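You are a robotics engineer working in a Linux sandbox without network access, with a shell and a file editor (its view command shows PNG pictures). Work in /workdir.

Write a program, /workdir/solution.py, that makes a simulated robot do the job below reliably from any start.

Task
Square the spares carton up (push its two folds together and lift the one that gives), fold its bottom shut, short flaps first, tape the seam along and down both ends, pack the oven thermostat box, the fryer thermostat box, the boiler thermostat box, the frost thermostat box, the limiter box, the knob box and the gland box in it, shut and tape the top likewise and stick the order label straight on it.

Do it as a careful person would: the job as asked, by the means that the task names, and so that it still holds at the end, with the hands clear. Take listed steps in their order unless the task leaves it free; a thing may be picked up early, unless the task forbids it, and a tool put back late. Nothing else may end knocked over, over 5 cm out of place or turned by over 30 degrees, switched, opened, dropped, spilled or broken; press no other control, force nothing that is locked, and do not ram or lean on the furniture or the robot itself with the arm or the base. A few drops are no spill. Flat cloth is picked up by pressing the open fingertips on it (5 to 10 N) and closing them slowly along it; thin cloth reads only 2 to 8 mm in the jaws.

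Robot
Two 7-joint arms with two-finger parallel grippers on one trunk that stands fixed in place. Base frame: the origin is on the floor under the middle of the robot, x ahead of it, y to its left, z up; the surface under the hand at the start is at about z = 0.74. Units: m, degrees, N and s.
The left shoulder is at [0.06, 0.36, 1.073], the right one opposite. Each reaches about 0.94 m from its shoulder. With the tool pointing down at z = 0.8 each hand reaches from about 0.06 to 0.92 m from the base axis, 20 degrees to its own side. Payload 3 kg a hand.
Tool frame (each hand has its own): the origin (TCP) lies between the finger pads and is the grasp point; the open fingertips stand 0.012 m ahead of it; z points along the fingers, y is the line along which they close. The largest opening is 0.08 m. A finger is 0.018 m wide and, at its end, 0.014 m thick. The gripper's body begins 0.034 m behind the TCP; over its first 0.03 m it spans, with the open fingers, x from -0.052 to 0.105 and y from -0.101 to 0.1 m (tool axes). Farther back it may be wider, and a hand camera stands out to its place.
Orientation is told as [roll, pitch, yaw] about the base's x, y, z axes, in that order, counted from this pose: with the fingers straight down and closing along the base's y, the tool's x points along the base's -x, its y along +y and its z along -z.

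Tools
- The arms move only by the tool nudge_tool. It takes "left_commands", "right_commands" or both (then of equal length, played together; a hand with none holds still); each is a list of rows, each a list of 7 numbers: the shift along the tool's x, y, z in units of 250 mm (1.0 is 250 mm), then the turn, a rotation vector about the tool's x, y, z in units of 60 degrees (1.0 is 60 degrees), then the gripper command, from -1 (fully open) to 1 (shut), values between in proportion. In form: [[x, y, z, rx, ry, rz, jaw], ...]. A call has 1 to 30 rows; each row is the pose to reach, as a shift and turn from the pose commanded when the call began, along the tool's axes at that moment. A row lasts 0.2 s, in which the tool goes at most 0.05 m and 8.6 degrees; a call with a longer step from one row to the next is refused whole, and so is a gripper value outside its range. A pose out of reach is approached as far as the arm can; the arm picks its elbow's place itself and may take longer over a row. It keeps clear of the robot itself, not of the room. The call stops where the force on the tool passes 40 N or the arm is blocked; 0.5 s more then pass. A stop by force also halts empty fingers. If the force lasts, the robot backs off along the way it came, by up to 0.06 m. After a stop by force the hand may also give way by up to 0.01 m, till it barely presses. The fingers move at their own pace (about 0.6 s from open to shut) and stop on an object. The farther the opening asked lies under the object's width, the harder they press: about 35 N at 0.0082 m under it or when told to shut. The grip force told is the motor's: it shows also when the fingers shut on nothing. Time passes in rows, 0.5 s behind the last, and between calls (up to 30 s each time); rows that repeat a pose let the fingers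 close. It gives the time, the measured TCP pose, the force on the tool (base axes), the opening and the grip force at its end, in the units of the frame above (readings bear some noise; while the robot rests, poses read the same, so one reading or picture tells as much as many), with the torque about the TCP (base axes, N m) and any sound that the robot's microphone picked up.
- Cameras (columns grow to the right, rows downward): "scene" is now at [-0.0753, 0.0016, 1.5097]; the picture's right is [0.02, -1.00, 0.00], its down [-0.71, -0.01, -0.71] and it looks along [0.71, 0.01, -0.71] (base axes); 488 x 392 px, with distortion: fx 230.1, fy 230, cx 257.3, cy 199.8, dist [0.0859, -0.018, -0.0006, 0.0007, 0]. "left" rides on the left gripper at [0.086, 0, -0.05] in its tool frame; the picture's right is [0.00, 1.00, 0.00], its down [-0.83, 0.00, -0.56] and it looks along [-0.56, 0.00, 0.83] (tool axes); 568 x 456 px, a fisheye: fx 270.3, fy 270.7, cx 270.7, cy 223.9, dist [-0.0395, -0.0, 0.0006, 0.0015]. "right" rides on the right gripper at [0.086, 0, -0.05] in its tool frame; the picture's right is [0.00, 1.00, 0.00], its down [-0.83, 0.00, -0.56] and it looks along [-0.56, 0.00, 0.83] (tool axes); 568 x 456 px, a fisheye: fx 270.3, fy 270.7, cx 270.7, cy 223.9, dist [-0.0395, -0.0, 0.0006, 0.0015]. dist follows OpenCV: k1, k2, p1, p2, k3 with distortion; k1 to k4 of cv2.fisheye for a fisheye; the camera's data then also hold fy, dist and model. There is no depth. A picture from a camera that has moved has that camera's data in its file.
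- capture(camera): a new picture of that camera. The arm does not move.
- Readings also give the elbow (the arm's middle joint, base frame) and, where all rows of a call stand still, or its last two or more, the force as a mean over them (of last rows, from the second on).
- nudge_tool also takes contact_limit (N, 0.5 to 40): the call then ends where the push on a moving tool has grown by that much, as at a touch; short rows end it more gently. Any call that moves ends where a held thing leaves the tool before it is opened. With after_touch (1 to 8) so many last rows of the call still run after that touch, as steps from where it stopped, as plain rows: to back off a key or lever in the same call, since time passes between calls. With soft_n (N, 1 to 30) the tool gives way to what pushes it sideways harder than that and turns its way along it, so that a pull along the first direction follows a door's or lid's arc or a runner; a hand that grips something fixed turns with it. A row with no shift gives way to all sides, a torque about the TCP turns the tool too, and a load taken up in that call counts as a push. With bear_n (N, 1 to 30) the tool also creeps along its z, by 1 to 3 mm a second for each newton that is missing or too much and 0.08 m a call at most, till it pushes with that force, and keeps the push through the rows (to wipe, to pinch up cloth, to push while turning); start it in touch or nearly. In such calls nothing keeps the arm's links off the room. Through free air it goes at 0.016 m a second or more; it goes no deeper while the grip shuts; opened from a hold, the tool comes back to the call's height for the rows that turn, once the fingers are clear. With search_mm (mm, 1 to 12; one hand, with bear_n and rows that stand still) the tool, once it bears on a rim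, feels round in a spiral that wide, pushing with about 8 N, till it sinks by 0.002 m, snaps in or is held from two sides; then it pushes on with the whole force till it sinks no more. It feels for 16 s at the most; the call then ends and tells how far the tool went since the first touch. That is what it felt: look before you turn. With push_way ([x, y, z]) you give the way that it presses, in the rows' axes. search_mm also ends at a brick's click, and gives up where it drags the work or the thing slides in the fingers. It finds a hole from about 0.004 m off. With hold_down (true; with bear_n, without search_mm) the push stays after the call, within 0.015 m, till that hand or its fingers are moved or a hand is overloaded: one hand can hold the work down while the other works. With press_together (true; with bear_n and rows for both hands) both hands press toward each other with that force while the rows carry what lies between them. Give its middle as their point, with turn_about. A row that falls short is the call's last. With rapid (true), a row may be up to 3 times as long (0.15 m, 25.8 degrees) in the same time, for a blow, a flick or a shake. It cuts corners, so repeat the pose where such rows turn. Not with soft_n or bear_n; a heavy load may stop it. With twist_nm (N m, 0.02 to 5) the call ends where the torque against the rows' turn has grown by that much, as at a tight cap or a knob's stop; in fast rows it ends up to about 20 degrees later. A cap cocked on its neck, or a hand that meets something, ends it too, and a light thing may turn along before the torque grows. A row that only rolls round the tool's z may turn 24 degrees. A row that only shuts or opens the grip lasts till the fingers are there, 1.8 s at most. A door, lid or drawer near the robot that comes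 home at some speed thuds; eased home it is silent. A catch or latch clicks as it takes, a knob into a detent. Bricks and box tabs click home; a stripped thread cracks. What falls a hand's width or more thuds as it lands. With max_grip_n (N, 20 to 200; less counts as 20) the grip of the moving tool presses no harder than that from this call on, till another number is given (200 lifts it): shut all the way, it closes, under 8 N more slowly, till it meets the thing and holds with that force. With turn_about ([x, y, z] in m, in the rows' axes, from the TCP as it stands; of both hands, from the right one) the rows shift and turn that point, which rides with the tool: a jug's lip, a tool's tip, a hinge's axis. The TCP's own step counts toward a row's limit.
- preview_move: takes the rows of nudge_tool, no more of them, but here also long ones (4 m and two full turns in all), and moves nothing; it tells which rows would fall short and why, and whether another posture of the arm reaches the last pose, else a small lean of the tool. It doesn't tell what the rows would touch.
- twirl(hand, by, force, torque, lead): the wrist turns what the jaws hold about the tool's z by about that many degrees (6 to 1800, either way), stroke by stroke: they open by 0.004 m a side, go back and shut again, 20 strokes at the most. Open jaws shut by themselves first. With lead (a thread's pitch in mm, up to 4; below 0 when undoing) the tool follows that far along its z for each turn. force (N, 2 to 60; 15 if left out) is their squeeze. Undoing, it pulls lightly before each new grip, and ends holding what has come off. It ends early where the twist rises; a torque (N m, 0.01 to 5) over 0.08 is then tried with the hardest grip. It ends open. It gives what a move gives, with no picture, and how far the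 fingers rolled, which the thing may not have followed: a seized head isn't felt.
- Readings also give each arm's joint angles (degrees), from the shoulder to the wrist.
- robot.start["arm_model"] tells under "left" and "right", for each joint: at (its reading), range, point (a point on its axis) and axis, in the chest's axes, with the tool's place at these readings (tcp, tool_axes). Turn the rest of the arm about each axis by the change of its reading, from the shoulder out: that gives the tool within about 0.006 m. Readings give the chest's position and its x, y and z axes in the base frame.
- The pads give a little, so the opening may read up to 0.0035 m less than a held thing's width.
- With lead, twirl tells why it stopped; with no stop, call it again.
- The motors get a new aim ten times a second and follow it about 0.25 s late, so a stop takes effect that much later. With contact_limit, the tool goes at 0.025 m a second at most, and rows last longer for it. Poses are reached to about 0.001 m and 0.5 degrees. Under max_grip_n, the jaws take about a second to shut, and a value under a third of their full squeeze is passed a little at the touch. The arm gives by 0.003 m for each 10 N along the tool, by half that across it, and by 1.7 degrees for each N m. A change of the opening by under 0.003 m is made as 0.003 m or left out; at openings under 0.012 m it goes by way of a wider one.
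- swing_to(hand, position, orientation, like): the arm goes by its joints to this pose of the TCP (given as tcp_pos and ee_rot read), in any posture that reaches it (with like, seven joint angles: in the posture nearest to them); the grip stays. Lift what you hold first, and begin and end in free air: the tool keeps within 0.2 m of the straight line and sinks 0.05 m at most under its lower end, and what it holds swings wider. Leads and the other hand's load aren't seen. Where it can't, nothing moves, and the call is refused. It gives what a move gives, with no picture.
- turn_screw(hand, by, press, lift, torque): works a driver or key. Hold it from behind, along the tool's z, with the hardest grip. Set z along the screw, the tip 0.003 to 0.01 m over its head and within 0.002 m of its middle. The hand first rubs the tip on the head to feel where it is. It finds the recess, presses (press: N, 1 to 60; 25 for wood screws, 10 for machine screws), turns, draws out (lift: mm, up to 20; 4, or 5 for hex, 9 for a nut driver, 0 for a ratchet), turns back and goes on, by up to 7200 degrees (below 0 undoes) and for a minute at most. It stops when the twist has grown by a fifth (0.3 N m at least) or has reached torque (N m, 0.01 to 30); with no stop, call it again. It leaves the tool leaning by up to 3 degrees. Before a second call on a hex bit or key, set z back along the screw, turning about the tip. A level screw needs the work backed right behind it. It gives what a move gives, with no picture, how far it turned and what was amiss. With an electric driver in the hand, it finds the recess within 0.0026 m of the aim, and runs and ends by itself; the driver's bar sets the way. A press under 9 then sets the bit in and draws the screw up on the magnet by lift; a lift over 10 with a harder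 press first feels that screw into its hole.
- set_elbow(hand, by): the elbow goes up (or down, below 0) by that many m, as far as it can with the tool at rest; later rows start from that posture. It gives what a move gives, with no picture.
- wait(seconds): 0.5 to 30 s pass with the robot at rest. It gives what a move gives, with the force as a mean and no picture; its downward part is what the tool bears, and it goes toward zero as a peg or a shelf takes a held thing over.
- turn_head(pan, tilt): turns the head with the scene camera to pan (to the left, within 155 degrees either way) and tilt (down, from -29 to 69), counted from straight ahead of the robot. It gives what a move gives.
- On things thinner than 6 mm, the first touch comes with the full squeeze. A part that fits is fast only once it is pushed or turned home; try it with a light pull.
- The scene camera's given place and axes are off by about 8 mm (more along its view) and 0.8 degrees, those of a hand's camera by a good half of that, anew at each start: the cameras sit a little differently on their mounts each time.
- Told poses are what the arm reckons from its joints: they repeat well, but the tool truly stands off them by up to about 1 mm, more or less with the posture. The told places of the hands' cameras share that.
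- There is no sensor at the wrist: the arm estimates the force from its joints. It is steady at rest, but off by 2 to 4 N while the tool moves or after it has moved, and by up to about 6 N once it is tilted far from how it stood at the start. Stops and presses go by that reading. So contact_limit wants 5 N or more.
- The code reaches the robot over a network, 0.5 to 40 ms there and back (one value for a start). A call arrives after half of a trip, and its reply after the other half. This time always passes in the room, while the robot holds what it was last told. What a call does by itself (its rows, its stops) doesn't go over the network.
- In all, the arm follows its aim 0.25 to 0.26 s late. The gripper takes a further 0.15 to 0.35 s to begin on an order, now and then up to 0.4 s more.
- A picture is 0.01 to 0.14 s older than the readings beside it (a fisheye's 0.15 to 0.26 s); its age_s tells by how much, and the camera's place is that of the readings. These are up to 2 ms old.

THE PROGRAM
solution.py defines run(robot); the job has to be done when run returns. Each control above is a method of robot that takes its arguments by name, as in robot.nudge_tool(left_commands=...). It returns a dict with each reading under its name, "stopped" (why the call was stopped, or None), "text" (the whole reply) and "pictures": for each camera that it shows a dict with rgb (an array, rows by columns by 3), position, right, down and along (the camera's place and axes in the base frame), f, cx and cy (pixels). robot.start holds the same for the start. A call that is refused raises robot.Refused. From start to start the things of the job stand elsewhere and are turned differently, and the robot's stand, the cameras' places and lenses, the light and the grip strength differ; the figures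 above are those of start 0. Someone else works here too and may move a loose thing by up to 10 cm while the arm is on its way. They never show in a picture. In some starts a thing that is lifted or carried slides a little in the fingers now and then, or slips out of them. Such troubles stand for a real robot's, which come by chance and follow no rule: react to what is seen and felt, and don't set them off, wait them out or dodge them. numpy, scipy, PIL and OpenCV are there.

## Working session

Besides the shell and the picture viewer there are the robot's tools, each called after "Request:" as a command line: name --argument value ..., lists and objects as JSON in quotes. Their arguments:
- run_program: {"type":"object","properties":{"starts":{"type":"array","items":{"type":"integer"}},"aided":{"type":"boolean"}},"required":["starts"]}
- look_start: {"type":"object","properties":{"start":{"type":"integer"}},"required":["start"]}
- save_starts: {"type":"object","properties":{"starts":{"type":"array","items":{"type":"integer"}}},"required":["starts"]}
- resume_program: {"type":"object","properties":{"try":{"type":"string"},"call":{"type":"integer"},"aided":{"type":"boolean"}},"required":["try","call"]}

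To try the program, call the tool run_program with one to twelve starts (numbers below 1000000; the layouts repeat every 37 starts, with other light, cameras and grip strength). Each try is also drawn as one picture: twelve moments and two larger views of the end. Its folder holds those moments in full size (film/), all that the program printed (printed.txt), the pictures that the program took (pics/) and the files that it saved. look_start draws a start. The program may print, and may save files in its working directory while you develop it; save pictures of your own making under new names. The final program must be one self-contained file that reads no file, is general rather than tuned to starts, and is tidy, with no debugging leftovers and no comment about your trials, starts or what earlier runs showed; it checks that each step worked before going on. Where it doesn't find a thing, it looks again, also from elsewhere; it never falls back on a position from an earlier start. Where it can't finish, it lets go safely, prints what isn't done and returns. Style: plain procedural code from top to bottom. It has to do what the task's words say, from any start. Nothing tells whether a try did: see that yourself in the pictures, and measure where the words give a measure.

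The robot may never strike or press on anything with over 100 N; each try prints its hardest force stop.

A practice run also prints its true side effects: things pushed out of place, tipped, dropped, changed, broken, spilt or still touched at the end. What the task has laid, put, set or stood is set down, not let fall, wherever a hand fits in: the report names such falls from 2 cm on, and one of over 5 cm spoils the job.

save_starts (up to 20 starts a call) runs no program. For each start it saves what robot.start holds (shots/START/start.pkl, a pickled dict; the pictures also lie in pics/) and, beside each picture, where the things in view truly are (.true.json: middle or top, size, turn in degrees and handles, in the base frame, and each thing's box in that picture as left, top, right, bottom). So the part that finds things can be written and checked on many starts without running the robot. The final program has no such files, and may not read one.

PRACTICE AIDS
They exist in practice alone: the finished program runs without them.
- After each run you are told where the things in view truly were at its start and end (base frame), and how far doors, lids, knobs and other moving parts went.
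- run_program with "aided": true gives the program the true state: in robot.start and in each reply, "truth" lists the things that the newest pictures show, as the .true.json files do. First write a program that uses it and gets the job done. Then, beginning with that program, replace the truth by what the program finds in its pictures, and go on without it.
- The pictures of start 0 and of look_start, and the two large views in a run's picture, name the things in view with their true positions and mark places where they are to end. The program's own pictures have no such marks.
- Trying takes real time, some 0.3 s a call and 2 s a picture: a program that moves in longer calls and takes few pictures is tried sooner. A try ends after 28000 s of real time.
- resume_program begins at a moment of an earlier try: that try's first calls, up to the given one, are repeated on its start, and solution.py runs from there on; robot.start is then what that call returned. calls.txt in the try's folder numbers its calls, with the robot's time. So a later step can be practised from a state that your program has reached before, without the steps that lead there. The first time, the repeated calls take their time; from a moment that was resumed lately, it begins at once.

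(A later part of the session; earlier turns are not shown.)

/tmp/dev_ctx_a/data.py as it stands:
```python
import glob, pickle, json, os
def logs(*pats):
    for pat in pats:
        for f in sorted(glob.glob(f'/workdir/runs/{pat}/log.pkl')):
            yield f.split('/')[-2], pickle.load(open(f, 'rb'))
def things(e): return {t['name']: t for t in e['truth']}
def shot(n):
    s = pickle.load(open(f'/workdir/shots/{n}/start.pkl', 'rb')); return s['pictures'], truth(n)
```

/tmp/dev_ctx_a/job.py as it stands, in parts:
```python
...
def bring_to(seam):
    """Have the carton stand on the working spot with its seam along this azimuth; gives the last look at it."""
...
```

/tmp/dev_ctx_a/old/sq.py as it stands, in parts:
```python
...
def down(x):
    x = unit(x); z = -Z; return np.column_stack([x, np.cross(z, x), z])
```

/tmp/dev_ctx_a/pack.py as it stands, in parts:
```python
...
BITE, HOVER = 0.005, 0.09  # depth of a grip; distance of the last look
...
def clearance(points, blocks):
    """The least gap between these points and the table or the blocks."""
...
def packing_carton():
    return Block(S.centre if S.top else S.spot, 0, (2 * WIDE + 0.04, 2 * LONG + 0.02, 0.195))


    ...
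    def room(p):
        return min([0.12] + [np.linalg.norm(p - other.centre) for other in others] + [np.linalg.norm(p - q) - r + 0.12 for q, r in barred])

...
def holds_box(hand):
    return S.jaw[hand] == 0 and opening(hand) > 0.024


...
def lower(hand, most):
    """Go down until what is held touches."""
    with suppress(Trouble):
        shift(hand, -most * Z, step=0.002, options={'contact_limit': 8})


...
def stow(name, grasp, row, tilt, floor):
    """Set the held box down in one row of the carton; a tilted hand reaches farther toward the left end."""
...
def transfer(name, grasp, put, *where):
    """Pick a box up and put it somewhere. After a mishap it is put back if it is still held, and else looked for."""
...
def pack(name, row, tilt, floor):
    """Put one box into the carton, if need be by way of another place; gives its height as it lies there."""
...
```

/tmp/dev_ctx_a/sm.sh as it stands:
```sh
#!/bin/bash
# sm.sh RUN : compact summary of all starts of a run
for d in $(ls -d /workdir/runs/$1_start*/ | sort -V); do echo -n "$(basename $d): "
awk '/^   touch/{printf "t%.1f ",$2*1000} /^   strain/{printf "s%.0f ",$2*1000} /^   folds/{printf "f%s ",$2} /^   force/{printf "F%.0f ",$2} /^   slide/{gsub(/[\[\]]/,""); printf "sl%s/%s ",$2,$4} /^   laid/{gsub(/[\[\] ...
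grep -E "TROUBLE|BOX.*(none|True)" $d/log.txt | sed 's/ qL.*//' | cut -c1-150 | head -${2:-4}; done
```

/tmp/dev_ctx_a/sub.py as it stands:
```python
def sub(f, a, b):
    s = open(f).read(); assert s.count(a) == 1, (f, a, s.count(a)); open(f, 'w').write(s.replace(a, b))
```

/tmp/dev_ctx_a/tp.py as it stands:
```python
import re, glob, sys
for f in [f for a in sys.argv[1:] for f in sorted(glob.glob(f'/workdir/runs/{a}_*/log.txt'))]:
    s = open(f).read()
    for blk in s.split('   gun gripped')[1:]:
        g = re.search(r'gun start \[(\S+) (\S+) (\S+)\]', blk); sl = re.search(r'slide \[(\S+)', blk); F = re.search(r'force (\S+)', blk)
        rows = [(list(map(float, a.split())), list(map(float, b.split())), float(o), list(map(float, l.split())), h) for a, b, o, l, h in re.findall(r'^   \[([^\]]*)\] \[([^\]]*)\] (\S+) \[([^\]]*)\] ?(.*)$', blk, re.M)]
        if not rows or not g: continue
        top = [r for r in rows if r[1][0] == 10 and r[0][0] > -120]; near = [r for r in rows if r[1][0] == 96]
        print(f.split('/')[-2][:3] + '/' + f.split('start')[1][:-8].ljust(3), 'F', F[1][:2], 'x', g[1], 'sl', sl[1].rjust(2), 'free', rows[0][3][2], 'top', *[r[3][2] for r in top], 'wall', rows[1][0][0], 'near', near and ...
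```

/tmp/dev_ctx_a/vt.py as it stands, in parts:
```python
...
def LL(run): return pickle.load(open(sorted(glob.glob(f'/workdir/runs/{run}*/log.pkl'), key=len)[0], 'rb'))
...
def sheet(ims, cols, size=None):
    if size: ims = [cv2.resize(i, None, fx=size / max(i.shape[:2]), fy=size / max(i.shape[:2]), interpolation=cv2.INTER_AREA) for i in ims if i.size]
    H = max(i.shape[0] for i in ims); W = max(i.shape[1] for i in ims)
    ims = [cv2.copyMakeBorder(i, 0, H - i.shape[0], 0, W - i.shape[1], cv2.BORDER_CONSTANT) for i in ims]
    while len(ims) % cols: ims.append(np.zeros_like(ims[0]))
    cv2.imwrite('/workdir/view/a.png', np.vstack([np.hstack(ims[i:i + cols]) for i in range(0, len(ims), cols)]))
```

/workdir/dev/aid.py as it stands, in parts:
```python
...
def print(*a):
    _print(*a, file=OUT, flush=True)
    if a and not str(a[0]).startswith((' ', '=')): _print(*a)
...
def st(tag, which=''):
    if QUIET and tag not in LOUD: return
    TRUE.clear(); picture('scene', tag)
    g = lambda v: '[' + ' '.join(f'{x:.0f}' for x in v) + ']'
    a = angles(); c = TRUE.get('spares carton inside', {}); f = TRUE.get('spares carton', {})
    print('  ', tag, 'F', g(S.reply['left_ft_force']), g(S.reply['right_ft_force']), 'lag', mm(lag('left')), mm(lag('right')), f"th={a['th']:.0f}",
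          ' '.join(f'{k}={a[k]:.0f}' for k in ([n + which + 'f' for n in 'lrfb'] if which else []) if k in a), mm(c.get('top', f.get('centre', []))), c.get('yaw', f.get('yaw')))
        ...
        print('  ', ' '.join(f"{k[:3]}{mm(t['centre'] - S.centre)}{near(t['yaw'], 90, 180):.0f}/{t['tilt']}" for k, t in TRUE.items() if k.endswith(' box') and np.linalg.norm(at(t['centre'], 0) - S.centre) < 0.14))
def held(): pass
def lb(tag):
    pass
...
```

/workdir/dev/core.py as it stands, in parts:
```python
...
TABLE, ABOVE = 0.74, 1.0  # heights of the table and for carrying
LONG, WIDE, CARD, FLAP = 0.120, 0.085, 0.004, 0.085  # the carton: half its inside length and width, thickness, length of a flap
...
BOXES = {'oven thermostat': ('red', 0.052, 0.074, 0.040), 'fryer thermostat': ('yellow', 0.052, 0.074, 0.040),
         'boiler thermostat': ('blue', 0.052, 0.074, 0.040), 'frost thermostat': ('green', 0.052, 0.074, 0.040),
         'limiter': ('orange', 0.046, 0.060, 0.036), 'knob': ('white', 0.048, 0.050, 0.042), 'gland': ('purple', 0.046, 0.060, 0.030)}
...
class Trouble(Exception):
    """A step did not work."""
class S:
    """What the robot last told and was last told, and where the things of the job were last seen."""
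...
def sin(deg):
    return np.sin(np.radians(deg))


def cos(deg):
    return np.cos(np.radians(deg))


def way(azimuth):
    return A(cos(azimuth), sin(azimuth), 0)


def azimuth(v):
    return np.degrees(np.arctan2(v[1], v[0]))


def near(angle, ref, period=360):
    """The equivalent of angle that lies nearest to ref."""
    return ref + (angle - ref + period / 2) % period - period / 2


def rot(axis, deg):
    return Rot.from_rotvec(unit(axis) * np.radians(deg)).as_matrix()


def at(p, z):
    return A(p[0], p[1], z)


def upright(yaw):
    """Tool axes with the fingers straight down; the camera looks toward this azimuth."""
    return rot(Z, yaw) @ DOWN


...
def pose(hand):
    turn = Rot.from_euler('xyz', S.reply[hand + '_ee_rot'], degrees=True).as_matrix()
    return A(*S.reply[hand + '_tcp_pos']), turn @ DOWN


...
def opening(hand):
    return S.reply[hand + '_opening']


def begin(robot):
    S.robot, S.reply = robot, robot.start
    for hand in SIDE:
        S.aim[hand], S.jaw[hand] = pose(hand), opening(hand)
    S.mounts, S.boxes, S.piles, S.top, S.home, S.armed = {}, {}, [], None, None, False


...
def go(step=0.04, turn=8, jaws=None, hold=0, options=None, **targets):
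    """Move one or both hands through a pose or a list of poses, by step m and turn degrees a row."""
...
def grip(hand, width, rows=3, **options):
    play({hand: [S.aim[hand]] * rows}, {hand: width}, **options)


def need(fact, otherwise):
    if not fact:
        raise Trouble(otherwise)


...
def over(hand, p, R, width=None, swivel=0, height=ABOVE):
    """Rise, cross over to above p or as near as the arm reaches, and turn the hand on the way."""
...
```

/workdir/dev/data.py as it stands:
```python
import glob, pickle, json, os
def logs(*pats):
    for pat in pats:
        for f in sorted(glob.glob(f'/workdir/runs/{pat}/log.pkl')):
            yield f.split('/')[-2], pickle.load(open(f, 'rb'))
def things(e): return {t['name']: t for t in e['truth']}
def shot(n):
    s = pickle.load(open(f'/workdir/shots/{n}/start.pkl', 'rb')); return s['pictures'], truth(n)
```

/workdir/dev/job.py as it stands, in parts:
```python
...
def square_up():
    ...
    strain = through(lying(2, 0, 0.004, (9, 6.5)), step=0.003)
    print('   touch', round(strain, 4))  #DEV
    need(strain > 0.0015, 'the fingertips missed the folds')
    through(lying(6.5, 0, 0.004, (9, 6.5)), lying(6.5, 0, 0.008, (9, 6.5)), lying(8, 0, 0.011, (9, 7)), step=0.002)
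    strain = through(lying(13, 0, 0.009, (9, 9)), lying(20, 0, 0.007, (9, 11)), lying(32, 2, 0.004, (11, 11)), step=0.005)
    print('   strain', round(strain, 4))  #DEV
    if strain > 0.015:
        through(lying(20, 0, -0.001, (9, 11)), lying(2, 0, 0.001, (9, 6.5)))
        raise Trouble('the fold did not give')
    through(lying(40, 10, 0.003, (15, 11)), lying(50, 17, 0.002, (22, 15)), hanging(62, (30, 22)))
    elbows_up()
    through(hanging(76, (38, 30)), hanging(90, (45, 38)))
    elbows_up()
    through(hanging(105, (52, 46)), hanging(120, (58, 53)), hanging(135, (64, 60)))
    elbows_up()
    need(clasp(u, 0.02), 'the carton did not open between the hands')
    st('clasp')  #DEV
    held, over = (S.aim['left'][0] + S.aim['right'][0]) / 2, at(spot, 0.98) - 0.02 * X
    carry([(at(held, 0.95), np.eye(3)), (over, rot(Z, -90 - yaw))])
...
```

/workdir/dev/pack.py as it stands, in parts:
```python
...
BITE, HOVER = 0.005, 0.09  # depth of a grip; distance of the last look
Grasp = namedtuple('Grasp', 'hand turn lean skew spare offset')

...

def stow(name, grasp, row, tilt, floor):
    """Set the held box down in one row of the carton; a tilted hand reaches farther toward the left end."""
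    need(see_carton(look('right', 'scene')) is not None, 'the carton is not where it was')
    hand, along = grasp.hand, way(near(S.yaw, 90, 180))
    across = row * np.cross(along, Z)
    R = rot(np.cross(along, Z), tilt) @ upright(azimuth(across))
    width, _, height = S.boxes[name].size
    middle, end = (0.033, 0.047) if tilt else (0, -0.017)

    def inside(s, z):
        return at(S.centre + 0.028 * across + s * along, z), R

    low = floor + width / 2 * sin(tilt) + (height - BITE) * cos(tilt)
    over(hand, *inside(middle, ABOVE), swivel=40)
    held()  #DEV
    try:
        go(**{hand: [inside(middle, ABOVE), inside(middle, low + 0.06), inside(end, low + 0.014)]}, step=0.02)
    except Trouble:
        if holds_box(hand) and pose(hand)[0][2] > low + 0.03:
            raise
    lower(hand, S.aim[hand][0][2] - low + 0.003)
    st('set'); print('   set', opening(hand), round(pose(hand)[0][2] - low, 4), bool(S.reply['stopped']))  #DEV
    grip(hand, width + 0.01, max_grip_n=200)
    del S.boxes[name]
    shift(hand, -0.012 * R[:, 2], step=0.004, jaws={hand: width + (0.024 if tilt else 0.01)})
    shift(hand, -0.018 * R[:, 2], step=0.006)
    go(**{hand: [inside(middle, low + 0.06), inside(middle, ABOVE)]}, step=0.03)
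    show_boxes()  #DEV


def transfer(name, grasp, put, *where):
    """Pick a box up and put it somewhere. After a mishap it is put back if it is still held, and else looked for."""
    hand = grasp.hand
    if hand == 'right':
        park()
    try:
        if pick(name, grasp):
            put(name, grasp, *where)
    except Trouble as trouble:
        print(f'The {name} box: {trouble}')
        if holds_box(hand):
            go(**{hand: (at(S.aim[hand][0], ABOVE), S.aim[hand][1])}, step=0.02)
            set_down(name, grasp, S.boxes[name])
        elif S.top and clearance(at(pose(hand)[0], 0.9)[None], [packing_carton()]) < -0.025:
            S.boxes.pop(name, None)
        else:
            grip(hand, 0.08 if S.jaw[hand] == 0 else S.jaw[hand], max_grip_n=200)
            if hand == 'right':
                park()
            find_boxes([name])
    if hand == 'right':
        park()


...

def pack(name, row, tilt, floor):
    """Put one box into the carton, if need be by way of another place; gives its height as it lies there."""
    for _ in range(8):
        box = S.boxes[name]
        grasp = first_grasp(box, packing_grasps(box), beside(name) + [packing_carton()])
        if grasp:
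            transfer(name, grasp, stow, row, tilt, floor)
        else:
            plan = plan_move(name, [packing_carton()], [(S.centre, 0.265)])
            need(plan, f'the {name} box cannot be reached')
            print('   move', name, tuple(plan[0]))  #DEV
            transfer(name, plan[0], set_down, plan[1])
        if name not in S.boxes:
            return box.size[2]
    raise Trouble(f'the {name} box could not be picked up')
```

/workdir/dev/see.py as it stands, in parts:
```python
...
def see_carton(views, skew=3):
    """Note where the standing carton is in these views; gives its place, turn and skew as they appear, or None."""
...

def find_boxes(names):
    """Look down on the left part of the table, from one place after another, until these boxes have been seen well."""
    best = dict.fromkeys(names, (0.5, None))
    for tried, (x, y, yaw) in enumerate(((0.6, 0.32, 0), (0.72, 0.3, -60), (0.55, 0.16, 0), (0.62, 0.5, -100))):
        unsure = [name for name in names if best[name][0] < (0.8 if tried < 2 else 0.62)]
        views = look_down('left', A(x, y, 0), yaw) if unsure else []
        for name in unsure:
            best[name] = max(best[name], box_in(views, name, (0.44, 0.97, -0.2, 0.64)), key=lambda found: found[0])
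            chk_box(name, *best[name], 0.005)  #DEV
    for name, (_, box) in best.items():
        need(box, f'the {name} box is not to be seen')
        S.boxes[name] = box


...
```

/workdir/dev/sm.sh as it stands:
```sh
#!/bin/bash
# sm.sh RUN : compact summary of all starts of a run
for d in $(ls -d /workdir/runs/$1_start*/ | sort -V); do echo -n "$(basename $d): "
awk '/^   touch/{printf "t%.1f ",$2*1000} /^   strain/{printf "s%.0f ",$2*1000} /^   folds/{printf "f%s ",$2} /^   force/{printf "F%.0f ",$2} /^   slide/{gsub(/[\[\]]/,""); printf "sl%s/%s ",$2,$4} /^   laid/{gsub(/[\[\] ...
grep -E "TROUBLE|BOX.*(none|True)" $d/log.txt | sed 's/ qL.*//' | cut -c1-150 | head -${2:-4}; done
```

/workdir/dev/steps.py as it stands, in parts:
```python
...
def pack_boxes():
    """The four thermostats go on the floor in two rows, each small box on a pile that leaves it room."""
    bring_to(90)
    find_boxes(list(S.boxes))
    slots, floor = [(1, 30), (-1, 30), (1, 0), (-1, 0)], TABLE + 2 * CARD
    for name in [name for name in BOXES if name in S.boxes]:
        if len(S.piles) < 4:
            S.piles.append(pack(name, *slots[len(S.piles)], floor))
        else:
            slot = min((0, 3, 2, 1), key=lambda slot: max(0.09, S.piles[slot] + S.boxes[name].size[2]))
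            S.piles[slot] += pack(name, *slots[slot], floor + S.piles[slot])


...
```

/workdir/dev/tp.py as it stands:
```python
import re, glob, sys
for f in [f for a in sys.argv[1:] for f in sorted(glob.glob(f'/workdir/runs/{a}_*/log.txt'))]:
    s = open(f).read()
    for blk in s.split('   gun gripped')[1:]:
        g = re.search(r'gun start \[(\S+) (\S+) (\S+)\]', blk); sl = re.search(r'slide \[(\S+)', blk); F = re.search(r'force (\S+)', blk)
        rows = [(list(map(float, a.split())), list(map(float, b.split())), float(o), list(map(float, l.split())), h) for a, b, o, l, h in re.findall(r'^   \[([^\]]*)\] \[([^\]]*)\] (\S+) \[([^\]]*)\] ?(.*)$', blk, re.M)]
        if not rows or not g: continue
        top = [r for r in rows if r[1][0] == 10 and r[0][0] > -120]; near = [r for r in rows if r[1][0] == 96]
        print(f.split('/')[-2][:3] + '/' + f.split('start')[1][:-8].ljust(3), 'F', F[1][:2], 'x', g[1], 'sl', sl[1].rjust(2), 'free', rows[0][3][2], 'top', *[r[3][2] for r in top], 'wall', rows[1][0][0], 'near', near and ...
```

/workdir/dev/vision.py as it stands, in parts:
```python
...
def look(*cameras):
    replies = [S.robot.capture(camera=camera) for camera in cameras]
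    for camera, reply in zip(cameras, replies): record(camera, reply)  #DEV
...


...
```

```bash
cd /workdir/dev; cat > /tmp/e1.py <<'EOF'
from sub import sub
sub('job.py', """        raise Trouble('the fold did not give')
""", """        raise Trouble('the fold did not give')
    need(strain > 0.002, 'a fingertip slid off its fold')
""")
sub('see.py', '''def find_boxes(names):
    """Look down on the left part of the table, from one place after another, until these boxes have been seen well."""
    best = dict.fromkeys(names, (0.5, None))
''', '''def find_boxes(names, least=0.5):
    """Look down on the left part of the table, from one place after another, until these boxes have been seen well."""
    best = dict.fromkeys(names, (least, None))
''')
sub('see.py', "if best[name][0] < (0.8 if tried < 2 else 0.62)]", "if best[name][0] < (0.82 if tried < 2 else 0.62) or not best[name][1]]")
sub('pack.py', '''def stow(name, grasp, row, tilt, floor):
    """Set the held box down in one row of the carton; a tilted hand reaches farther toward the left end."""
    need(see_carton(look('right', 'scene')) is not None, 'the carton is not where it was')
    hand, along = grasp.hand, way(near(S.yaw, 90, 180))
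    across = row * np.cross(along, Z)
    R = rot(np.cross(along, Z), tilt) @ upright(azimuth(across))
    width, _, height = S.boxes[name].size
    middle, end = (0.033, 0.047) if tilt else (0, -0.017)

    def inside(s, z):
        return at(S.centre + 0.028 * across + s * along, z), R

    low = floor + width / 2 * sin(tilt) + (height - BITE) * cos(tilt)
    over(hand, *inside(middle, ABOVE), swivel=40)
    held()  #DEV
    try:
        go(**{hand: [inside(middle, ABOVE), inside(middle, low + 0.06), inside(end, low + 0.014)]}, step=0.02)
    except Trouble:
        if holds_box(hand) and pose(hand)[0][2] > low + 0.03:
            raise
    lower(hand, S.aim[hand][0][2] - low + 0.003)
    st('set'); print('   set', opening(hand), round(pose(hand)[0][2] - low, 4), bool(S.reply['stopped']))  #DEV
    grip(hand, width + 0.01, max_grip_n=200)
    del S.boxes[name]
''', '''def stow(name, grasp):
    """Set the held box down on a free place in the carton, else on a pile that leaves it room under the flaps."""
    need(see_carton(look('right', 'scene')) is not None, 'the carton is not where it was')
    width, _, height = S.boxes[name].size
    slot = S.piles.index(0) if 0 in S.piles else min((0, 3, 2, 1), key=lambda slot: max(0.09, S.piles[slot] + height))
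    hand, along, (row, tilt, middle, end) = grasp.hand, way(near(S.yaw, 90, 180)), SLOTS[slot]
    across = row * np.cross(along, Z)
    R = rot(np.cross(along, Z), tilt) @ upright(azimuth(across))

    def inside(s, z):
        return at(S.centre + 0.028 * across + s * along, z), R

    low = TABLE + 2 * CARD + S.piles[slot] + width / 2 * sin(tilt) + (height - BITE) * cos(tilt)
    over(hand, *inside(middle, ABOVE), swivel=40)
    try:
        go(**{hand: [inside(middle, ABOVE), inside(middle, low + 0.06), inside(end, low + 0.014)]}, step=0.02)
    except Trouble:
        if pose(hand)[0][2] > low + 0.03:
            S.piles[slot] += 0.04 * (holds_box(hand) and pose(hand)[0][2] < low + 0.07)  # something lies there already
            raise
    lower(hand, S.aim[hand][0][2] - low + 0.003)
    st('set'); print('   set', opening(hand), round(pose(hand)[0][2] - low, 4), bool(S.reply['stopped']))  #DEV
    grip(hand, width + 0.01, max_grip_n=200)
    del S.boxes[name]
    S.piles[slot] += height
''')
sub('pack.py', """Grasp = namedtuple(""", """# Places in the carton: the row, the hand's tilt (to reach toward the left end), and how far along it goes in and sets down.
SLOTS = (1, 30, 0.033, 0.047), (-1, 30, 0.033, 0.047), (1, 0, 0, -0.017), (-1, 0, 0, -0.017)
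Grasp = namedtuple(""")
sub('pack.py', """        elif S.top and clearance(at(pose(hand)[0], 0.9)[None], [packing_carton()]) < -0.025:
            S.boxes.pop(name, None)
""", """        elif S.top and clearance(at(pose(hand)[0], 0.85)[None], [packing_carton()]) < 0:
            S.boxes.pop(name, None)
            with suppress(Trouble):  # unless it is seen on the table, it lies in the carton
                find_boxes([name], 0.8)
""")
sub('pack.py', '''def pack(name, row, tilt, floor):
    """Put one box into the carton, if need be by way of another place; gives its height as it lies there."""
''', '''def pack(name):
    """Put one box into the carton, if need be by way of another place."""
''')
sub('pack.py', "transfer(name, grasp, stow, row, tilt, floor)", "transfer(name, grasp, stow)")
sub('pack.py', "            return box.size[2]\n", "            return\n")
sub('steps.py', '''    """The four thermostats go on the floor in two rows, each small box on a pile that leaves it room."""
    bring_to(90)
    find_boxes(list(S.boxes))
    slots, floor = [(1, 30), (-1, 30), (1, 0), (-1, 0)], TABLE + 2 * CARD
    for name in [name for name in BOXES if name in S.boxes]:
        if len(S.piles) < 4:
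            S.piles.append(pack(name, *slots[len(S.piles)], floor))
        else:
            slot = min((0, 3, 2, 1), key=lambda slot: max(0.09, S.piles[slot] + S.boxes[name].size[2]))
            S.piles[slot] += pack(name, *slots[slot], floor + S.piles[slot])
''', '''    """The four thermostats go on the floor in two rows, the small boxes on top of them."""
    bring_to(90)
    find_boxes(list(S.boxes))
    for name in [name for name in BOXES if name in S.boxes]:
        pack(name)
''')
sub('core.py', "S.armed = {}, {}, [], None, None, False", "S.armed = {}, {}, [0] * 4, None, None, False")
sub('aid.py', "def held(): pass\n", "")
EOF
PYTHONPATH=. python3 /tmp/e1.py; ./m.py - 0 9 4
```

```text
(no output)
```

Request:
run_program --starts '[24,9,27,31]' --aided true

```text
start 24: the program ran to its end; ended at 1219 s after 616 calls; force stops 0; side effects: none; picture: runs/107_start24/film.png
truly, at the start (base frame, m): oven thermostat box middle [0.585, 0.365, 0.76], turned -88.0 degrees; spares carton inside top [0.64, 0.17, 0.828], turned -90.0 degrees; fryer thermostat box middle [0.682, 0.349, 0.76], turned -61.0 degrees; boiler thermostat box middle [0.779, 0.338, 0.76], turned 90.0 degrees; frost thermostat box middle [0.594, 0.491, 0.76], turned -13.0 degrees; limiter box middle [0.807, 0.532, 0.758], turned -142.0 degrees; knob box middle [0.889, 0.196, 0.761], turned -29.0 degrees; gland box middle [0.897, 0.112, 0.755], turned 140.0 degrees; order label middle [0.725, -0.385, 0.815], turned -90.0 degrees; spares carton back bottom flap middle [0.591, 0.0, 0.752], turned to 0.0 degrees (shut 90.0, open 0.0); spares carton back wall middle [0.685, 0.0, 0.752], turned to 178.0 degrees (shut 90.0, open 0.0); spares carton front bottom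 flap middle [0.591, 0.17, 0.742], turned to 0.0 degrees (shut 90.0, open 0.0); spares carton left bottom flap middle [0.595, 0.205, 0.749], turned to 0.0 degrees (shut 90.0, open 0.0); red tape gun middle [0.704, -0.225, 0.769], turned 0.0 degrees; spares carton back top flap middle [0.779, 0.0, 0.752], turned to 0.0 degrees (shut 90.0, open 0.0); spares carton left wall middle [0.685, 0.205, 0.749], turned to 2.0 degrees (shut 90.0, open 0.0)
truly, at the end (base frame, m): spares carton middle [0.636, 0.157, 0.792], turned 1.0 degrees; order label middle [0.633, 0.027, 0.845], turned -90.0 degrees
truly, parts that move: spares carton back bottom flap turns from 90 (shut) to 0 (open) degrees: 0 at the start, 0 to 90.3 on the way, 90 at the end; spares carton back wall turns from 90 (shut) to 0 (open) degrees: 178 at the start, 45 to 178 on the way, 90.1 at the end; spares carton front bottom flap turns from 90 (shut) to 0 (open) degrees: 0 at the start, 0 to 90.3 on the way, 90 at the end; spares carton left bottom flap turns from 90 (shut) to 0 (open) degrees: 0 at the start, 0 to 99.6 on the way, 89.8 at the end; spares carton back top flap turns from 90 (shut) to 0 (open) degrees: 0 at the start, -23.6 to 90.3 on the way, 90.2 at the end; spares carton left wall turns from 90 (shut) to 0 (open) degrees: 2 at the start, 2 to 135 on the way, 89.9 at the end; spares carton left top flap turns from 90 (shut) to 0 (open) degrees: 0 at the start, -0.1 to 99.7 on the way, 89.9 at the end; spares carton front top flap turns from 90 (shut) to 0 (open) degrees: 0 at the start, -23.5 to 90.3 on the way, 90.2 at the end
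The gland box: stopped in row 5 (left hand): the force on the tool changed by as much as was asked; the commanded pose now lies on the row's line, as far along as the tool got
The fryer thermostat box: the fryer thermostat box is not in the jaws
square_carton: the carton is not where it was
The label lies 0.8 degrees off the seam.
The carton is packed, taped and labelled.

start 9: the program ran to its end; ended at 1151 s after 593 calls; force stops 0; side effects: none; picture: runs/107_start9/film.png
truly, at the start (base frame, m): oven thermostat box middle [0.585, 0.365, 0.76], turned -88.0 degrees; spares carton inside top [0.64, 0.17, 0.828], turned -90.0 degrees; fryer thermostat box middle [0.874, 0.353, 0.76], turned 77.0 degrees; boiler thermostat box middle [0.817, 0.541, 0.76], turned -103.0 degrees; frost thermostat box middle [0.67, 0.356, 0.76], turned 0.0 degrees; limiter box middle [0.746, 0.362, 0.758], turned -169.0 degrees; knob box middle [0.66, 0.555, 0.761], turned -121.0 degrees; gland box middle [0.878, 0.272, 0.755], turned 179.0 degrees; order label middle [0.725, -0.385, 0.815], turned -90.0 degrees; spares carton back bottom flap middle [0.591, 0.0, 0.752], turned to 0.0 degrees (shut 90.0, open 0.0); spares carton back wall middle [0.685, 0.0, 0.752], turned to 178.0 degrees (shut 90.0, open 0.0); spares carton front bottom flap middle [0.591, 0.17, 0.742], turned to 0.0 degrees (shut 90.0, open 0.0); spares carton left bottom flap middle [0.595, 0.205, 0.749], turned to 0.0 degrees (shut 90.0, open 0.0); spares carton left wall middle [0.685, 0.205, 0.749], turned to 2.0 degrees (shut 90.0, open 0.0); spares carton back top flap middle [0.779, 0.0, 0.752], turned to 0.0 degrees (shut 90.0, open 0.0); red tape gun middle [0.704,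 -0.225, 0.769], turned 0.0 degrees
truly, at the end (base frame, m): spares carton middle [0.633, 0.153, 0.792], turned 0.0 degrees; order label middle [0.725, -0.385, 0.815], turned -90.0 degrees; spares carton front top flap middle [0.633, 0.11, 0.843], turned to 90.3 degrees (shut 90.0, open 0.0); spares carton right top flap middle [0.712, 0.066, 0.839], turned to 90.0 degrees (shut 90.0, open 0.0); spares carton left top flap middle [0.555, 0.066, 0.839], turned to 90.0 degrees (shut 90.0, open 0.0); spares carton front bottom flap middle [0.633, 0.11, 0.742], turned to 90.0 degrees (shut 90.0, open 0.0); label feeder middle [0.751, -0.385, 0.777], turned -90.0 degrees; spares carton back top flap middle [0.634, 0.022, 0.843], turned to 90.2 degrees (shut 90.0, open 0.0); spares carton left wall middle [0.512, 0.065, 0.792], turned to 89.8 degrees (shut 90.0, open 0.0); red tape gun middle [0.703, -0.296, 0.786], turned 4.0 degrees
truly, parts that move: spares carton back bottom flap turns from 90 (shut) to 0 (open) degrees: 0 at the start, 0 to 90.3 on the way, 90 at the end; spares carton back wall turns from 90 (shut) to 0 (open) degrees: 178 at the start, 45 to 178 on the way, 90.2 at the end; spares carton front bottom flap turns from 90 (shut) to 0 (open) degrees: 0 at the start, 0 to 90.3 on the way, 90 at the end; spares carton left bottom flap turns from 90 (shut) to 0 (open) degrees: 0 at the start, 0 to 99.1 on the way, 89.8 at the end; spares carton left wall turns from 90 (shut) to 0 (open) degrees: 2 at the start, 2 to 135 on the way, 89.8 at the end; spares carton back top flap turns from 90 (shut) to 0 (open) degrees: 0 at the start, -24.9 to 90.3 on the way, 90.2 at the end; spares carton left top flap turns from 90 (shut) to 0 (open) degrees: 0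 at the start, 0 to 99.4 on the way, 90 at the end; spares carton front top flap turns from 90 (shut) to 0 (open) degrees: 0 at the start, -24.2 to 90.3 on the way, 90.3 at the end
The boiler thermostat box: stopped in row 4 (left hand): the held thing left the tool; the commanded pose is now the measured one
take_gun: stopped in row 5 (right hand): the held thing left the tool; the commanded pose is now the measured one
tape_seam: it found no way there; nothing moved
tape_seam: stopped in row 4 (right hand): the held thing left the tool; the commanded pose is now the measured one
take_gun: the tape gun is not to be seen
take_gun: the tape gun is not to be seen

start 27: the program ran to its end; ended at 1045 s after 544 calls; force stops 0; side effects: none; picture: runs/107_start27/film.png
truly, at the start (base frame, m): spares carton middle [0.652, 0.045, 0.742], turned -88.0 degrees; oven thermostat box middle [0.528, 0.219, 0.76], turned -133.0 degrees; spares carton inside top [0.607, 0.043, 0.828], turned -88.0 degrees; fryer thermostat box middle [0.617, 0.406, 0.76], turned 111.0 degrees; boiler thermostat box middle [0.763, 0.25, 0.76], turned -146.0 degrees; frost thermostat box middle [0.516, 0.363, 0.76], turned 178.0 degrees; limiter box middle [0.633, 0.246, 0.758], turned 60.0 degrees; knob box middle [0.85, 0.401, 0.761], turned 31.0 degrees; gland box middle [0.723, 0.354, 0.755], turned -3.0 degrees; order label middle [0.754, -0.518, 0.815], turned -89.0 degrees; spares carton back wall middle [0.659, -0.125, 0.752], turned to 178.0 degrees (shut 90.0, open 0.0); spares carton back bottom flap middle [0.566, -0.129, 0.752], turned to 0.0 degrees (shut 90.0, open 0.0); spares carton back top flap middle [0.753, -0.121, 0.752], turned to 0.0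 degrees (shut 90.0, open 0.0); red tape gun middle [0.668, -0.348, 0.769], turned 6.0 degrees; spares carton front bottom flap middle [0.558, 0.041, 0.742], turned to 0.0 degrees (shut 90.0, open 0.0); spares carton front top flap middle [0.746, 0.049, 0.742], turned to 0.0 degrees (shut 90.0, open 0.0)
truly, at the end (base frame, m): spares carton middle [0.635, 0.077, 0.792], turned 0.0 degrees; order label middle [0.636, -0.051, 0.845], turned -89.0 degrees; red tape gun middle [0.667, -0.348, 0.769], turned 7.0 degrees
truly, parts that move: spares carton back wall turns from 90 (shut) to 0 (open) degrees: 178 at the start, 45 to 178 on the way, 90.1 at the end; spares carton back bottom flap turns from 90 (shut) to 0 (open) degrees: 0 at the start, 0 to 90.3 on the way, 90 at the end; spares carton back top flap turns from 90 (shut) to 0 (open) degrees: 0 at the start, -24.6 to 90.3 on the way, 90.2 at the end; spares carton front bottom flap turns from 90 (shut) to 0 (open) degrees: 0 at the start, 0 to 90.3 on the way, 90 at the end; spares carton front top flap turns from 90 (shut) to 0 (open) degrees: 0 at the start, -24.8 to 90.3 on the way, 90.2 at the end; spares carton left wall turns from 90 (shut) to 0 (open) degrees: 2 at the start, 2 to 135 on the way, 89.9 at the end; spares carton left bottom flap turns from 90 (shut) to 0 (open) degrees: 0 at the start, 0 to 99.1 on the way, 89.8 at the end; spares carton left top flap turns from 90 (shut) to 0 (open) degrees: 0 at the start, 0 to 99.2 on the way, 89.9 at the end
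The boiler thermostat box: stopped in row 4 (left hand): the force on the tool changed by as much as was asked; the commanded pose now lies on the row's line, as far along as the tool got
The label lies 0.9 degrees off the seam.
The carton is packed, taped and labelled.

start 31: the program ran to its end; ended at 916 s after 470 calls; force stops 0; side effects: none; picture: runs/107_start31/film.png
truly, at the start (base frame, m): spares carton middle [0.635, 0.07, 0.742], turned -90.0 degrees; oven thermostat box middle [0.51, 0.226, 0.76], turned -99.0 degrees; spares carton inside top [0.59, 0.07, 0.828], turned -90.0 degrees; fryer thermostat box middle [0.85, 0.345, 0.76], turned -108.0 degrees; boiler thermostat box middle [0.626, 0.266, 0.76], turned -88.0 degrees; frost thermostat box middle [0.569, 0.444, 0.76], turned 175.0 degrees; limiter box middle [0.722, 0.272, 0.758], turned -82.0 degrees; knob box middle [0.729, 0.391, 0.761], turned -168.0 degrees; gland box middle [0.845, 0.244, 0.755], turned 176.0 degrees; order label middle [0.675, -0.485, 0.815], turned -90.0 degrees; spares carton back bottom flap middle [0.541, -0.1, 0.752], turned to 0.0 degrees (shut 90.0, open 0.0); spares carton back wall middle [0.635, -0.1, 0.752], turned to 178.0 degrees (shut 90.0, open 0.0); spares carton front bottom flap middle [0.541, 0.07, 0.742], turned to 0.0 degrees (shut 90.0, open 0.0); spares carton left bottom flap middle [0.545, 0.105, 0.749], turned to 0.0 degrees (shut 90.0, open 0.0); spares carton left wall middle [0.635, 0.105, 0.749], turned to 2.0 degrees (shut 90.0, open 0.0); spares carton back top flap middle [0.729, -0.1, 0.752], turned to 0.0 degrees (shut 90.0, open 0.0)
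truly, at the end (base frame, m): spares carton middle [0.635, 0.077, 0.792], turned 0.0 degrees; order label middle [0.632, -0.053, 0.845], turned -90.0 degrees; label feeder middle [0.701, -0.485, 0.777], turned -90.0 degrees; red tape gun middle [0.651, -0.323, 0.769], turned 0.0 degrees
truly, parts that move: spares carton back bottom flap turns from 90 (shut) to 0 (open) degrees: 0 at the start, 0 to 90.3 on the way, 90 at the end; spares carton back wall turns from 90 (shut) to 0 (open) degrees: 178 at the start, 45 to 178 on the way, 90.1 at the end; spares carton front bottom flap turns from 90 (shut) to 0 (open) degrees: 0 at the start, 0 to 90.3 on the way, 90 at the end; spares carton left bottom flap turns from 90 (shut) to 0 (open) degrees: 0 at the start, 0 to 98.9 on the way, 89.8 at the end; spares carton left wall turns from 90 (shut) to 0 (open) degrees: 2 at the start, 2 to 135 on the way, 89.9 at the end; spares carton back top flap turns from 90 (shut) to 0 (open) degrees: 0 at the start, -24.7 to 90.3 on the way, 90.2 at the end; spares carton left top flap turns from 90 (shut) to 0 (open) degrees: 0 at the start, 0 to 99.4 on the way, 89.9 at the end; spares carton front top flap turns from 90 (shut) to 0 (open) degrees: 0 at the start, -24.2 to 90.3 on the way, 90.2 at the end
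The label lies 0.1 degrees off the seam.
The carton is packed, taped and labelled.
```

```bash
cd /workdir/dev; ./sm.sh 105 6; python3 tp.py 105; grep -c settle ../runs/105_start*/log.txt; grep -h whole ../runs/105_start*/log.txt | tr '\n' ' '
```

```text
ls: cannot access '/workdir/runs/105_start*/': No such file or directory
grep: ../runs/105_start*/log.txt: No such file or directory
grep: ../runs/105_start*/log.txt: No such file or directory
```

```bash
cd /workdir/dev; ./sm.sh 107 8; python3 tp.py 107; grep -c settle ../runs/107_start*/log.txt; grep -h whole ../runs/107_start*/log.txt | tr '\n' ' '; echo; grep -n -A70 "== 7" ../runs/107_start9/log.txt | cut -c1-190
```

```text
107_start9: c0.98 f0.59 t7.9 s9 F21 sl1/0.86 F21 F21 sl1/0.82 F21 sl0/0.8 F21 
   TROUBLE call 423 t 849 ['take_gun:1282', 'go:162']
   TROUBLE call 523 t 1053 ['tape_seam:1545', 'put_gun_back:1291', 'settle:220', 'f:351']
   TROUBLE call 552 t 1102 ['tape_seam:1542', 'tape:1328', 'go:162']
   TROUBLE call 572 t 1128 ['take_gun:1266', 'find_gun:1246']
   TROUBLE call 590 t 1151 ['take_gun:1266', 'find_gun:1246']
107_start24: c0.94 f0.41 f0.46 t7.7 s9 F34 sl1/0.73 F34 sl1/0.52 F34 sl1/0.6 laid-4,0,1.2  [-5 -43 845] -1.0 0 troubles 1 t 1219 calls 616
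   TROUBLE call 92 t 180 ['square_carton:1512']
107_start27: c0.99 f0.57 t7.0 s8 F32 sl1/0.86 F32 sl-1/0.78 F32 sl-0/0.8 laid0,2,-0.1  [1 -41 845] 1.0 0 troubles 0 t 1045 calls 544
   BOX limiter none
107_start31: c0.97 f0.58 t7.3 s8 F43 sl4/0.74 F43 sl3/0.76 laid-5,0,0.3  [-3 -43 845] 0.0 0 troubles 0 t 916 calls 470
107/24  F 33 x -38 sl  1 free 0.2 top -3.0 -4.8 -4.9 -4.6 wall 154.0 near -138.0 cut 44 40 last 40.0
107/24  F 33 x -38 sl  1 free 1.0 top -3.1 -4.9 -5.2 -4.8 wall 154.0 near -134.0 cut 40 last 40.0
107/24  F 34 x -38 sl  1 free -1.1 top -2.2 -4.8 -5.0 -4.9 wall 154.0 near -133.0 cut 62 48 44 40 last 40.0
107/27  F 32 x -40 sl  1 free 0.5 top -4.5 -4.4 -4.5 wall 154.0 near -133.0 cut 40 last 40.0
107/27  F 31 x -40 sl -1 free 1.1 top -5.2 -5.0 -4.9 wall 154.0 near -138.0 cut 3 3 37 last 37.0
107/27  F 32 x -40 sl -0 free 1.5 top -4.4 -4.3 -4.1 wall 154.0 near -136.0 cut 48 40 last 40.0
107/31  F 43 x -40 sl  4 free 0.4 top -4.9 -7.5 -8.0 wall 154.0 near -138.0 cut 40 last 40.0
107/31  F 42 x -39 sl  3 free -0.1 top -3.6 -3.4 -3.0 wall 154.0 near -132.0 cut 48 40 last 40.0
107/9   F 20 x -40 sl  1 free 0.8 top -4.7 -4.6 -4.7 wall 154.0 near -134.0 cut 40 last 40.0
107/9   F 20 x -39 sl  1 free 0.5 top -5.0 -5.0 -4.8 wall 154.0 near -136.0 cut 10 62 48 40 last 40.0
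107/9   F 20 x -40 sl  0 free 1.3 top -5.3 -5.4 -5.2 wall 154.0 near -134.0 cut 3 62 40 last 40.0
../runs/107_start24/log.txt:14
../runs/107_start27/log.txt:12
../runs/107_start31/log.txt:12
../runs/107_start9/log.txt:17
   whole False    whole True    whole True    whole True    whole False    whole False    whole True    whole True    whole True    whole False    whole True 
130:== 7 tape the top call 401 t 815
131-   carton [10 -1] 88.7 sk1 0.80 err [0 1] -0.3
132-   turned F [2 -1 -0] [2 1 1] lag [-0 -0 -0] [1 1 1] th=90 ltf=87 rtf=86 ftf=43 btf=35 [634 154 792] 0.0
133-   carton [-1 -0] -0.7 sk-0 0.95 err [-0 0] -0.7
134-   gun [663 -245] 0.3 0.96 err [1 -2] 0.3
135-   aside 0.0
136-   settle right False [1 0 2]
137-   gun gripped [-41 18 -0] 0.0 0 0.022
138-   force 20.9
139-take_gun: stopped in row 5 (right hand): the held thing left the tool; the commanded pose is now the measured one
140-   TROUBLE call 423 t 849 ['take_gun:1282', 'go:162'] qL[-56 35 38 106 51 85 49] qR[ 9 26  0 126 -19 10 27]
141-   gun [660 -244] -1.8 1.00 err [2 -1] 0.2
142-   aside 0.0
143-   gun gripped [-41 18 -0] -2.0 0 0.022
144-   force 20.9
145-   [154. -52.] [3. 0.] 0.022 [-0.1 -0.1  0.5]  | 12 64 16 50 65 58 72
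146-   slide [1 2] 0.82
147-   gun start [-39 18 0] -14.0 89 0.022
148-   settle left (array([-10.,  13.,  42., 122., -11.,  49.,  39.]), array([ 31.,  10.,   0., 123.,  -0.,  48.,  31.])) [-0 0 -1]
149-   [154. -52.] [3. 0.] 0.022 [0.3 0.2 0.2]  | 12 64 17 50 65 58 72
150-   [116. -52.] [3. 0.] 0.0229 [-1.4  0.7 -0.9] rip | 10 54 19 68 69 53 63
151-   [116.  -8.] [3. 0.] 0.0229 [-1.1  0.5  0.6]  | 10 51 19 68 68 54 67
152-   [112.   7.] [10.  0.] 0.022 [ 1.   0.1 -5. ] snap, rip | 8 43 22 79 73 50 57
153-   [54.  7.] [10.  0.] 0.022 [ 0.4  0.4 -5. ] rip, rip | 5 33 25 94 80 47 50
154-   [-116.    7.] [10.  0.] 0.022 [-0.1  0.9 -4.8] rip, rip, rip | 3 10 32 125 101 46 35
155-   [-142.    1.] [96.  0.] 0.022 [-0.  -0.3 -0.4]  | 16 30 31 154 153 84 -108
156-   [-142.   -6.] [96.  0.] 0.022 [ 0.1 -0.1 -0.2]  | 16 32 30 153 152 86 -109
157-   [-138.   -6.] [96.  0.] 0.022 [ 0.4 -0.3 -0. ]  | 16 32 29 152 152 85 -109
158-   [-136.   -6.] [96.  0.] 0.022 [ 1.8 -0.3 -0.4] rip | 16 31 29 152 152 85 -109
159-   [-136.  -35.] [96.  0.] 0.022 [ 1.9 -0.3 -0.6] rip | 17 38 27 150 149 87 -112
160-   [-136.  -49.] [96.  0.] 0.022 [ 1.9  0.1 -0.1] rip | 18 40 25 148 148 88 -113
161-   [-137.  -51.] [62.  0.] 0.0223 [0.4 0.  0. ] snap, rip | 7 14 39 150 152 61 -63
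162-   [-137.  -52.] [48.  0.] 0.0223 [0.3 0.4 0.3] snap, rip | 4 9 40 146 144 52 -40
163-   [-137.  -52.] [44.  0.] 0.0223 [ 0.3 -0.2  0.3]  | 4 9 40 144 140 50 -32
164-   [-137.  -53.] [40.  0.] 0.0223 [0.4 0.4 0.9] snap | 3 9 40 143 137 48 -26
165-   [-184.  -53.] [40.  0.] 0.0223 [ 0.1 -0.2  0.6]  | 5 4 43 149 143 50 -26
166-   [-169.   30.] [8. 0.] 0.022 [-0.4  0.2 -0.3]  | 0 2 37 132 104 47 39
167-   taped F [2 -2 -0] [1 -1 -3] lag [-0 -0 0] [-1 -0 1] th=90 ltf=90 ftf=90 btf=90 [633 153 792] 0.0
168-   whole False
169-   gun back [-43 18 -1] -2.0 1 0.022
170-   gun [660 -244] -1.7 1.00 err [1 -2] 0.3
171-   carton [-2 -2] 0.1 sk-0 0.86 err [0 -0] 0.1
172-   gun [659 -245] -1.8 0.98 err [1 -2] 0.2
173-   aside 0.0
174-   gun gripped [-41 18 -1] -2.0 0 0.022
175-   force 20.7
176-   [154. -52.] [3. 0.] 0.022 [0.1 0.5 1.3]  | 7 67 30 50 52 55 74
177-   slide [0 2] 0.8
178-   gun start [-40 18 -0] -17.0 89 0.022
179-   [154. -52.] [3. 0.] 0.022 [ 0.8 -0.   0.7]  | 7 67 30 50 52 55 74
180-   [116. -52.] [3. 0.] 0.0229 [-1.4  0.9  0.2] rip | 2 58 33 68 57 48 65
181-   [116.  -8.] [3. 0.] 0.0232 [-1.4  0.6  1. ] snap, rip | 2 54 33 68 57 50 69
182-   [112.   7.] [10.  0.] 0.022 [ 0.6 -0.1 -5.3] rip, rip | -2 46 36 79 61 45 60
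183-   [54.  7.] [10.  0.] 0.022 [-0.  -0.1 -5.4] rip, rip | -7 38 41 94 69 41 52
184-   [-116.    7.] [10.  0.] 0.022 [ 0.2  0.7 -5.2] rip, rip, rip | -17 14 53 125 98 42 34
185-   [-142.    1.] [96.  0.] 0.022 [1.  0.2 0.8]  | -1 36 42 153 146 79 -115
186-   [-142.   -6.] [96.  0.] 0.022 [1.1 0.5 0.7]  | 0 38 41 152 145 80 -116
187-   [-138.   -6.] [96.  0.] 0.022 [0.4 0.5 0.5]  | -1 38 41 152 144 79 -116
188-   [-136.   -6.] [96.  0.] 0.022 [1.6 0.7 0.5] rip | 0 38 40 152 144 80 -116
189-   [-134.   -6.] [96.  0.] 0.022 [3.  0.9 0.2]  | 0 38 40 152 144 79 -116
190-   [-134.  -35.] [96.  0.] 0.022 [3.1 0.1 1. ] rip | 2 44 36 149 141 81 -118
191-   [-134.  -49.] [96.  0.] 0.022 [3.1 0.3 0.4] rip | 3 46 35 148 140 82 -119
192-   [-136.  -51.] [62.  0.] 0.0223 [1.  1.2 0.1] snap, rip | -15 22 59 150 148 56 -70
193-   [-136.  -52.] [48.  0.] 0.0223 [ 0.4 -0.4  0.1]  | -23 18 66 145 141 46 -46
194-   [-136.  -52.] [44.  0.] 0.0223 [-0.1 -0.3  0.1]  | -24 18 67 144 137 44 -39
195-   [-136.  -53.] [40.  0.] 0.0223 [0.4 0.3 0.6] snap | -26 18 68 142 134 41 -32
196-   [-184.  -53.] [40.  0.] 0.0223 [-0.3  0.7  0.6]  | -31 11 77 149 141 46 -32
197-   [-169.   30.] [8. 0.] 0.022 [0.  0.4 0.3]  | -47 19 89 132 95 33 36
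198-   taped F [2 -0 -0] [0 0 -4] lag [0 -0 1] [-0 1 1] th=90 ltf=90 rtf=90 ftf=90 btf=90 [633 153 792] 0.0
199-   whole True
200-   settle right (array([-94.,  31., 109., 140.,  61.,  45.,  52.]), array([  8.,  -8.,  -0., 138.,  82.,  70.,  44.])) [0 -0 1]
```

```bash
cd /workdir/dev; grep -B22 "whole False" ../runs/107_start2[47]/log.txt | grep -E "snap|whole|116\. " | cut -c20-150; python3 lv.py 107_start9 1 3 list | tr ' ' '\n' | tail -14 | tr '\n' ' '; python3 - <<'EOF'
exec(open('vt.py').read())
ims=[]
L=LL('107_start9'); ims += [L[i]['pic']['rgb'][...,::-1] for i in (-5,-4,-3)]
print([t for t in L[-5]['truth'] if 'gun' in t['name']])
for r in ('092_start14','093_start14'):
    L=LL(r); print(r,[(i,e['cam'],e['tag']) for i,e in enumerate(L)][-8:]); print([t for e in L[-6:] for t in e['truth'] if 'gun' in t['name']][-1:])
    ims += [L[-1]['pic']['rgb'][...,::-1]]
L=LL('092_start14'); ims += [L[-4]['pic']['rgb'][...,::-1]]
sheet(ims,3)
EOF
```

```text
/log.txt-   [116. -52.] [3. 0.] 0.0224 [-2.   0.3 -1.1] rip | 23 48 -3 65 82 63 68
/log.txt-   [116.  -8.] [3. 0.] 0.0224 [-1.9  1.   0.3] rip | 23 45 -4 64 80 64 72
/log.txt-   [-116.    7.] [10.  0.] 0.0221 [ 0.9  0.4 -4.6] rip, rip, rip | 29 2 5 124 96 49 48
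/log.txt-   [-138.  -52.] [44.  0.] 0.0221 [ 0.4 -0.3  0.8] snap, rip | 30 -5 16 146 134 46 -17
/log.txt-   [-138.  -53.] [40.  0.] 0.0221 [ 0.7 -0.1  0.1] snap | 30 -5 15 144 130 44 -10
/log.txt:   whole False
/log.txt-   [116. -52.] [3. 0.] 0.0226 [-2.1  0.8  0.4] rip, snap, rip | 12 48 4 75 80 64 57
/log.txt-   [116.  -8.] [3. 0.] 0.0228 [-1.9  0.5  0.7] snap, rip, rip | 12 45 4 75 78 65 61
/log.txt-   [-116.    7.] [10.  0.] 0.022 [-0.1  0.7 -4.9] rip, rip, rip | 13 3 12 133 97 57 35
/log.txt-   [-138.  -53.] [37.  0.] 0.022 [ 1.1  1.  -0.3] snap | 14 0 19 152 124 56 -14
/log.txt:   whole False
/log.txt-   [116. -52.] [3. 0.] 0.0227 [-1.6  0.  -0.3] rip | 4 50 18 75 70 59 58
/log.txt-   [116.  -8.] [3. 0.] 0.0228 [-1.2  0.6  0.4] rip | 3 46 18 75 69 60 62
/log.txt-   [-116.    7.] [10.  0.] 0.022 [ 0.1  0.7 -4.1] rip, rip, rip | 1 4 24 133 95 57 35
/log.txt-   [-137.  -52.] [48.  0.] 0.022 [ 0.8  0.8 -0.1] snap, rip | 0 0 34 157 131 61 -32
/log.txt-   [-137.  -53.] [40.  0.] 0.022 [ 0.9  0.7 -0.2] snap | 0 0 33 153 125 58 -19
/log.txt:   whole False
gripped 114:s/trouble 115:l/find_carton 116:r/find_carton 117:r/find_gun 118:r/find_on_right 119:r/find_on_right 120:r/find_on_right 121:s/trouble 122:r/find_gun 123:r/find_on_right 124:r/find_on_right 125:r/find_on_right 126:s/trouble [{'name': 'red tape gun', 'centre': [0.703, -0.296, 0.786], 'size': [0.307, 0.125, 0.058], 'yaw': 4.0, 'tilt': 90, 'foot_top_z': [0.706, 0.865], 'handles': [[0.613, -0.302, 0.758]]}]
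092_start14 [(90, 'right', 'find_on_right'), (91, 'right', 'find_on_right'), (92, 'scene', 'trouble'), (93, 'right', 'take_gun'), (94, 'right', 'find_on_right'), (95, 'right', 'find_on_right'), (96, 'right', 'find_on_right'), (97, 'scene', 'trouble')]
[{'name': 'red tape gun', 'centre': [0.916, -0.19, 0.767], 'size': [0.307, 0.125, 0.058], 'yaw': 131.0, 'tilt': 176, 'foot_top_z': [0.727, 0.808], 'handles': [[0.965, -0.271, 0.761]]}]
093_start14 [(0, 'scene', 'up'), (1, 'scene', '0.25'), (2, 'scene', '0.5'), (3, 'scene', '0.75'), (4, 'scene', '1'), (5, 'scene', 'trouble')]
[{'name': 'red tape gun', 'centre': [0.92, 0.112, 0.778], 'size': [0.307, 0.125, 0.058], 'yaw': -117.0, 'tilt': 10, 'foot_top_z': [0.728, 0.827], 'handles': [[0.947, 0.203, 0.787]]}]
```

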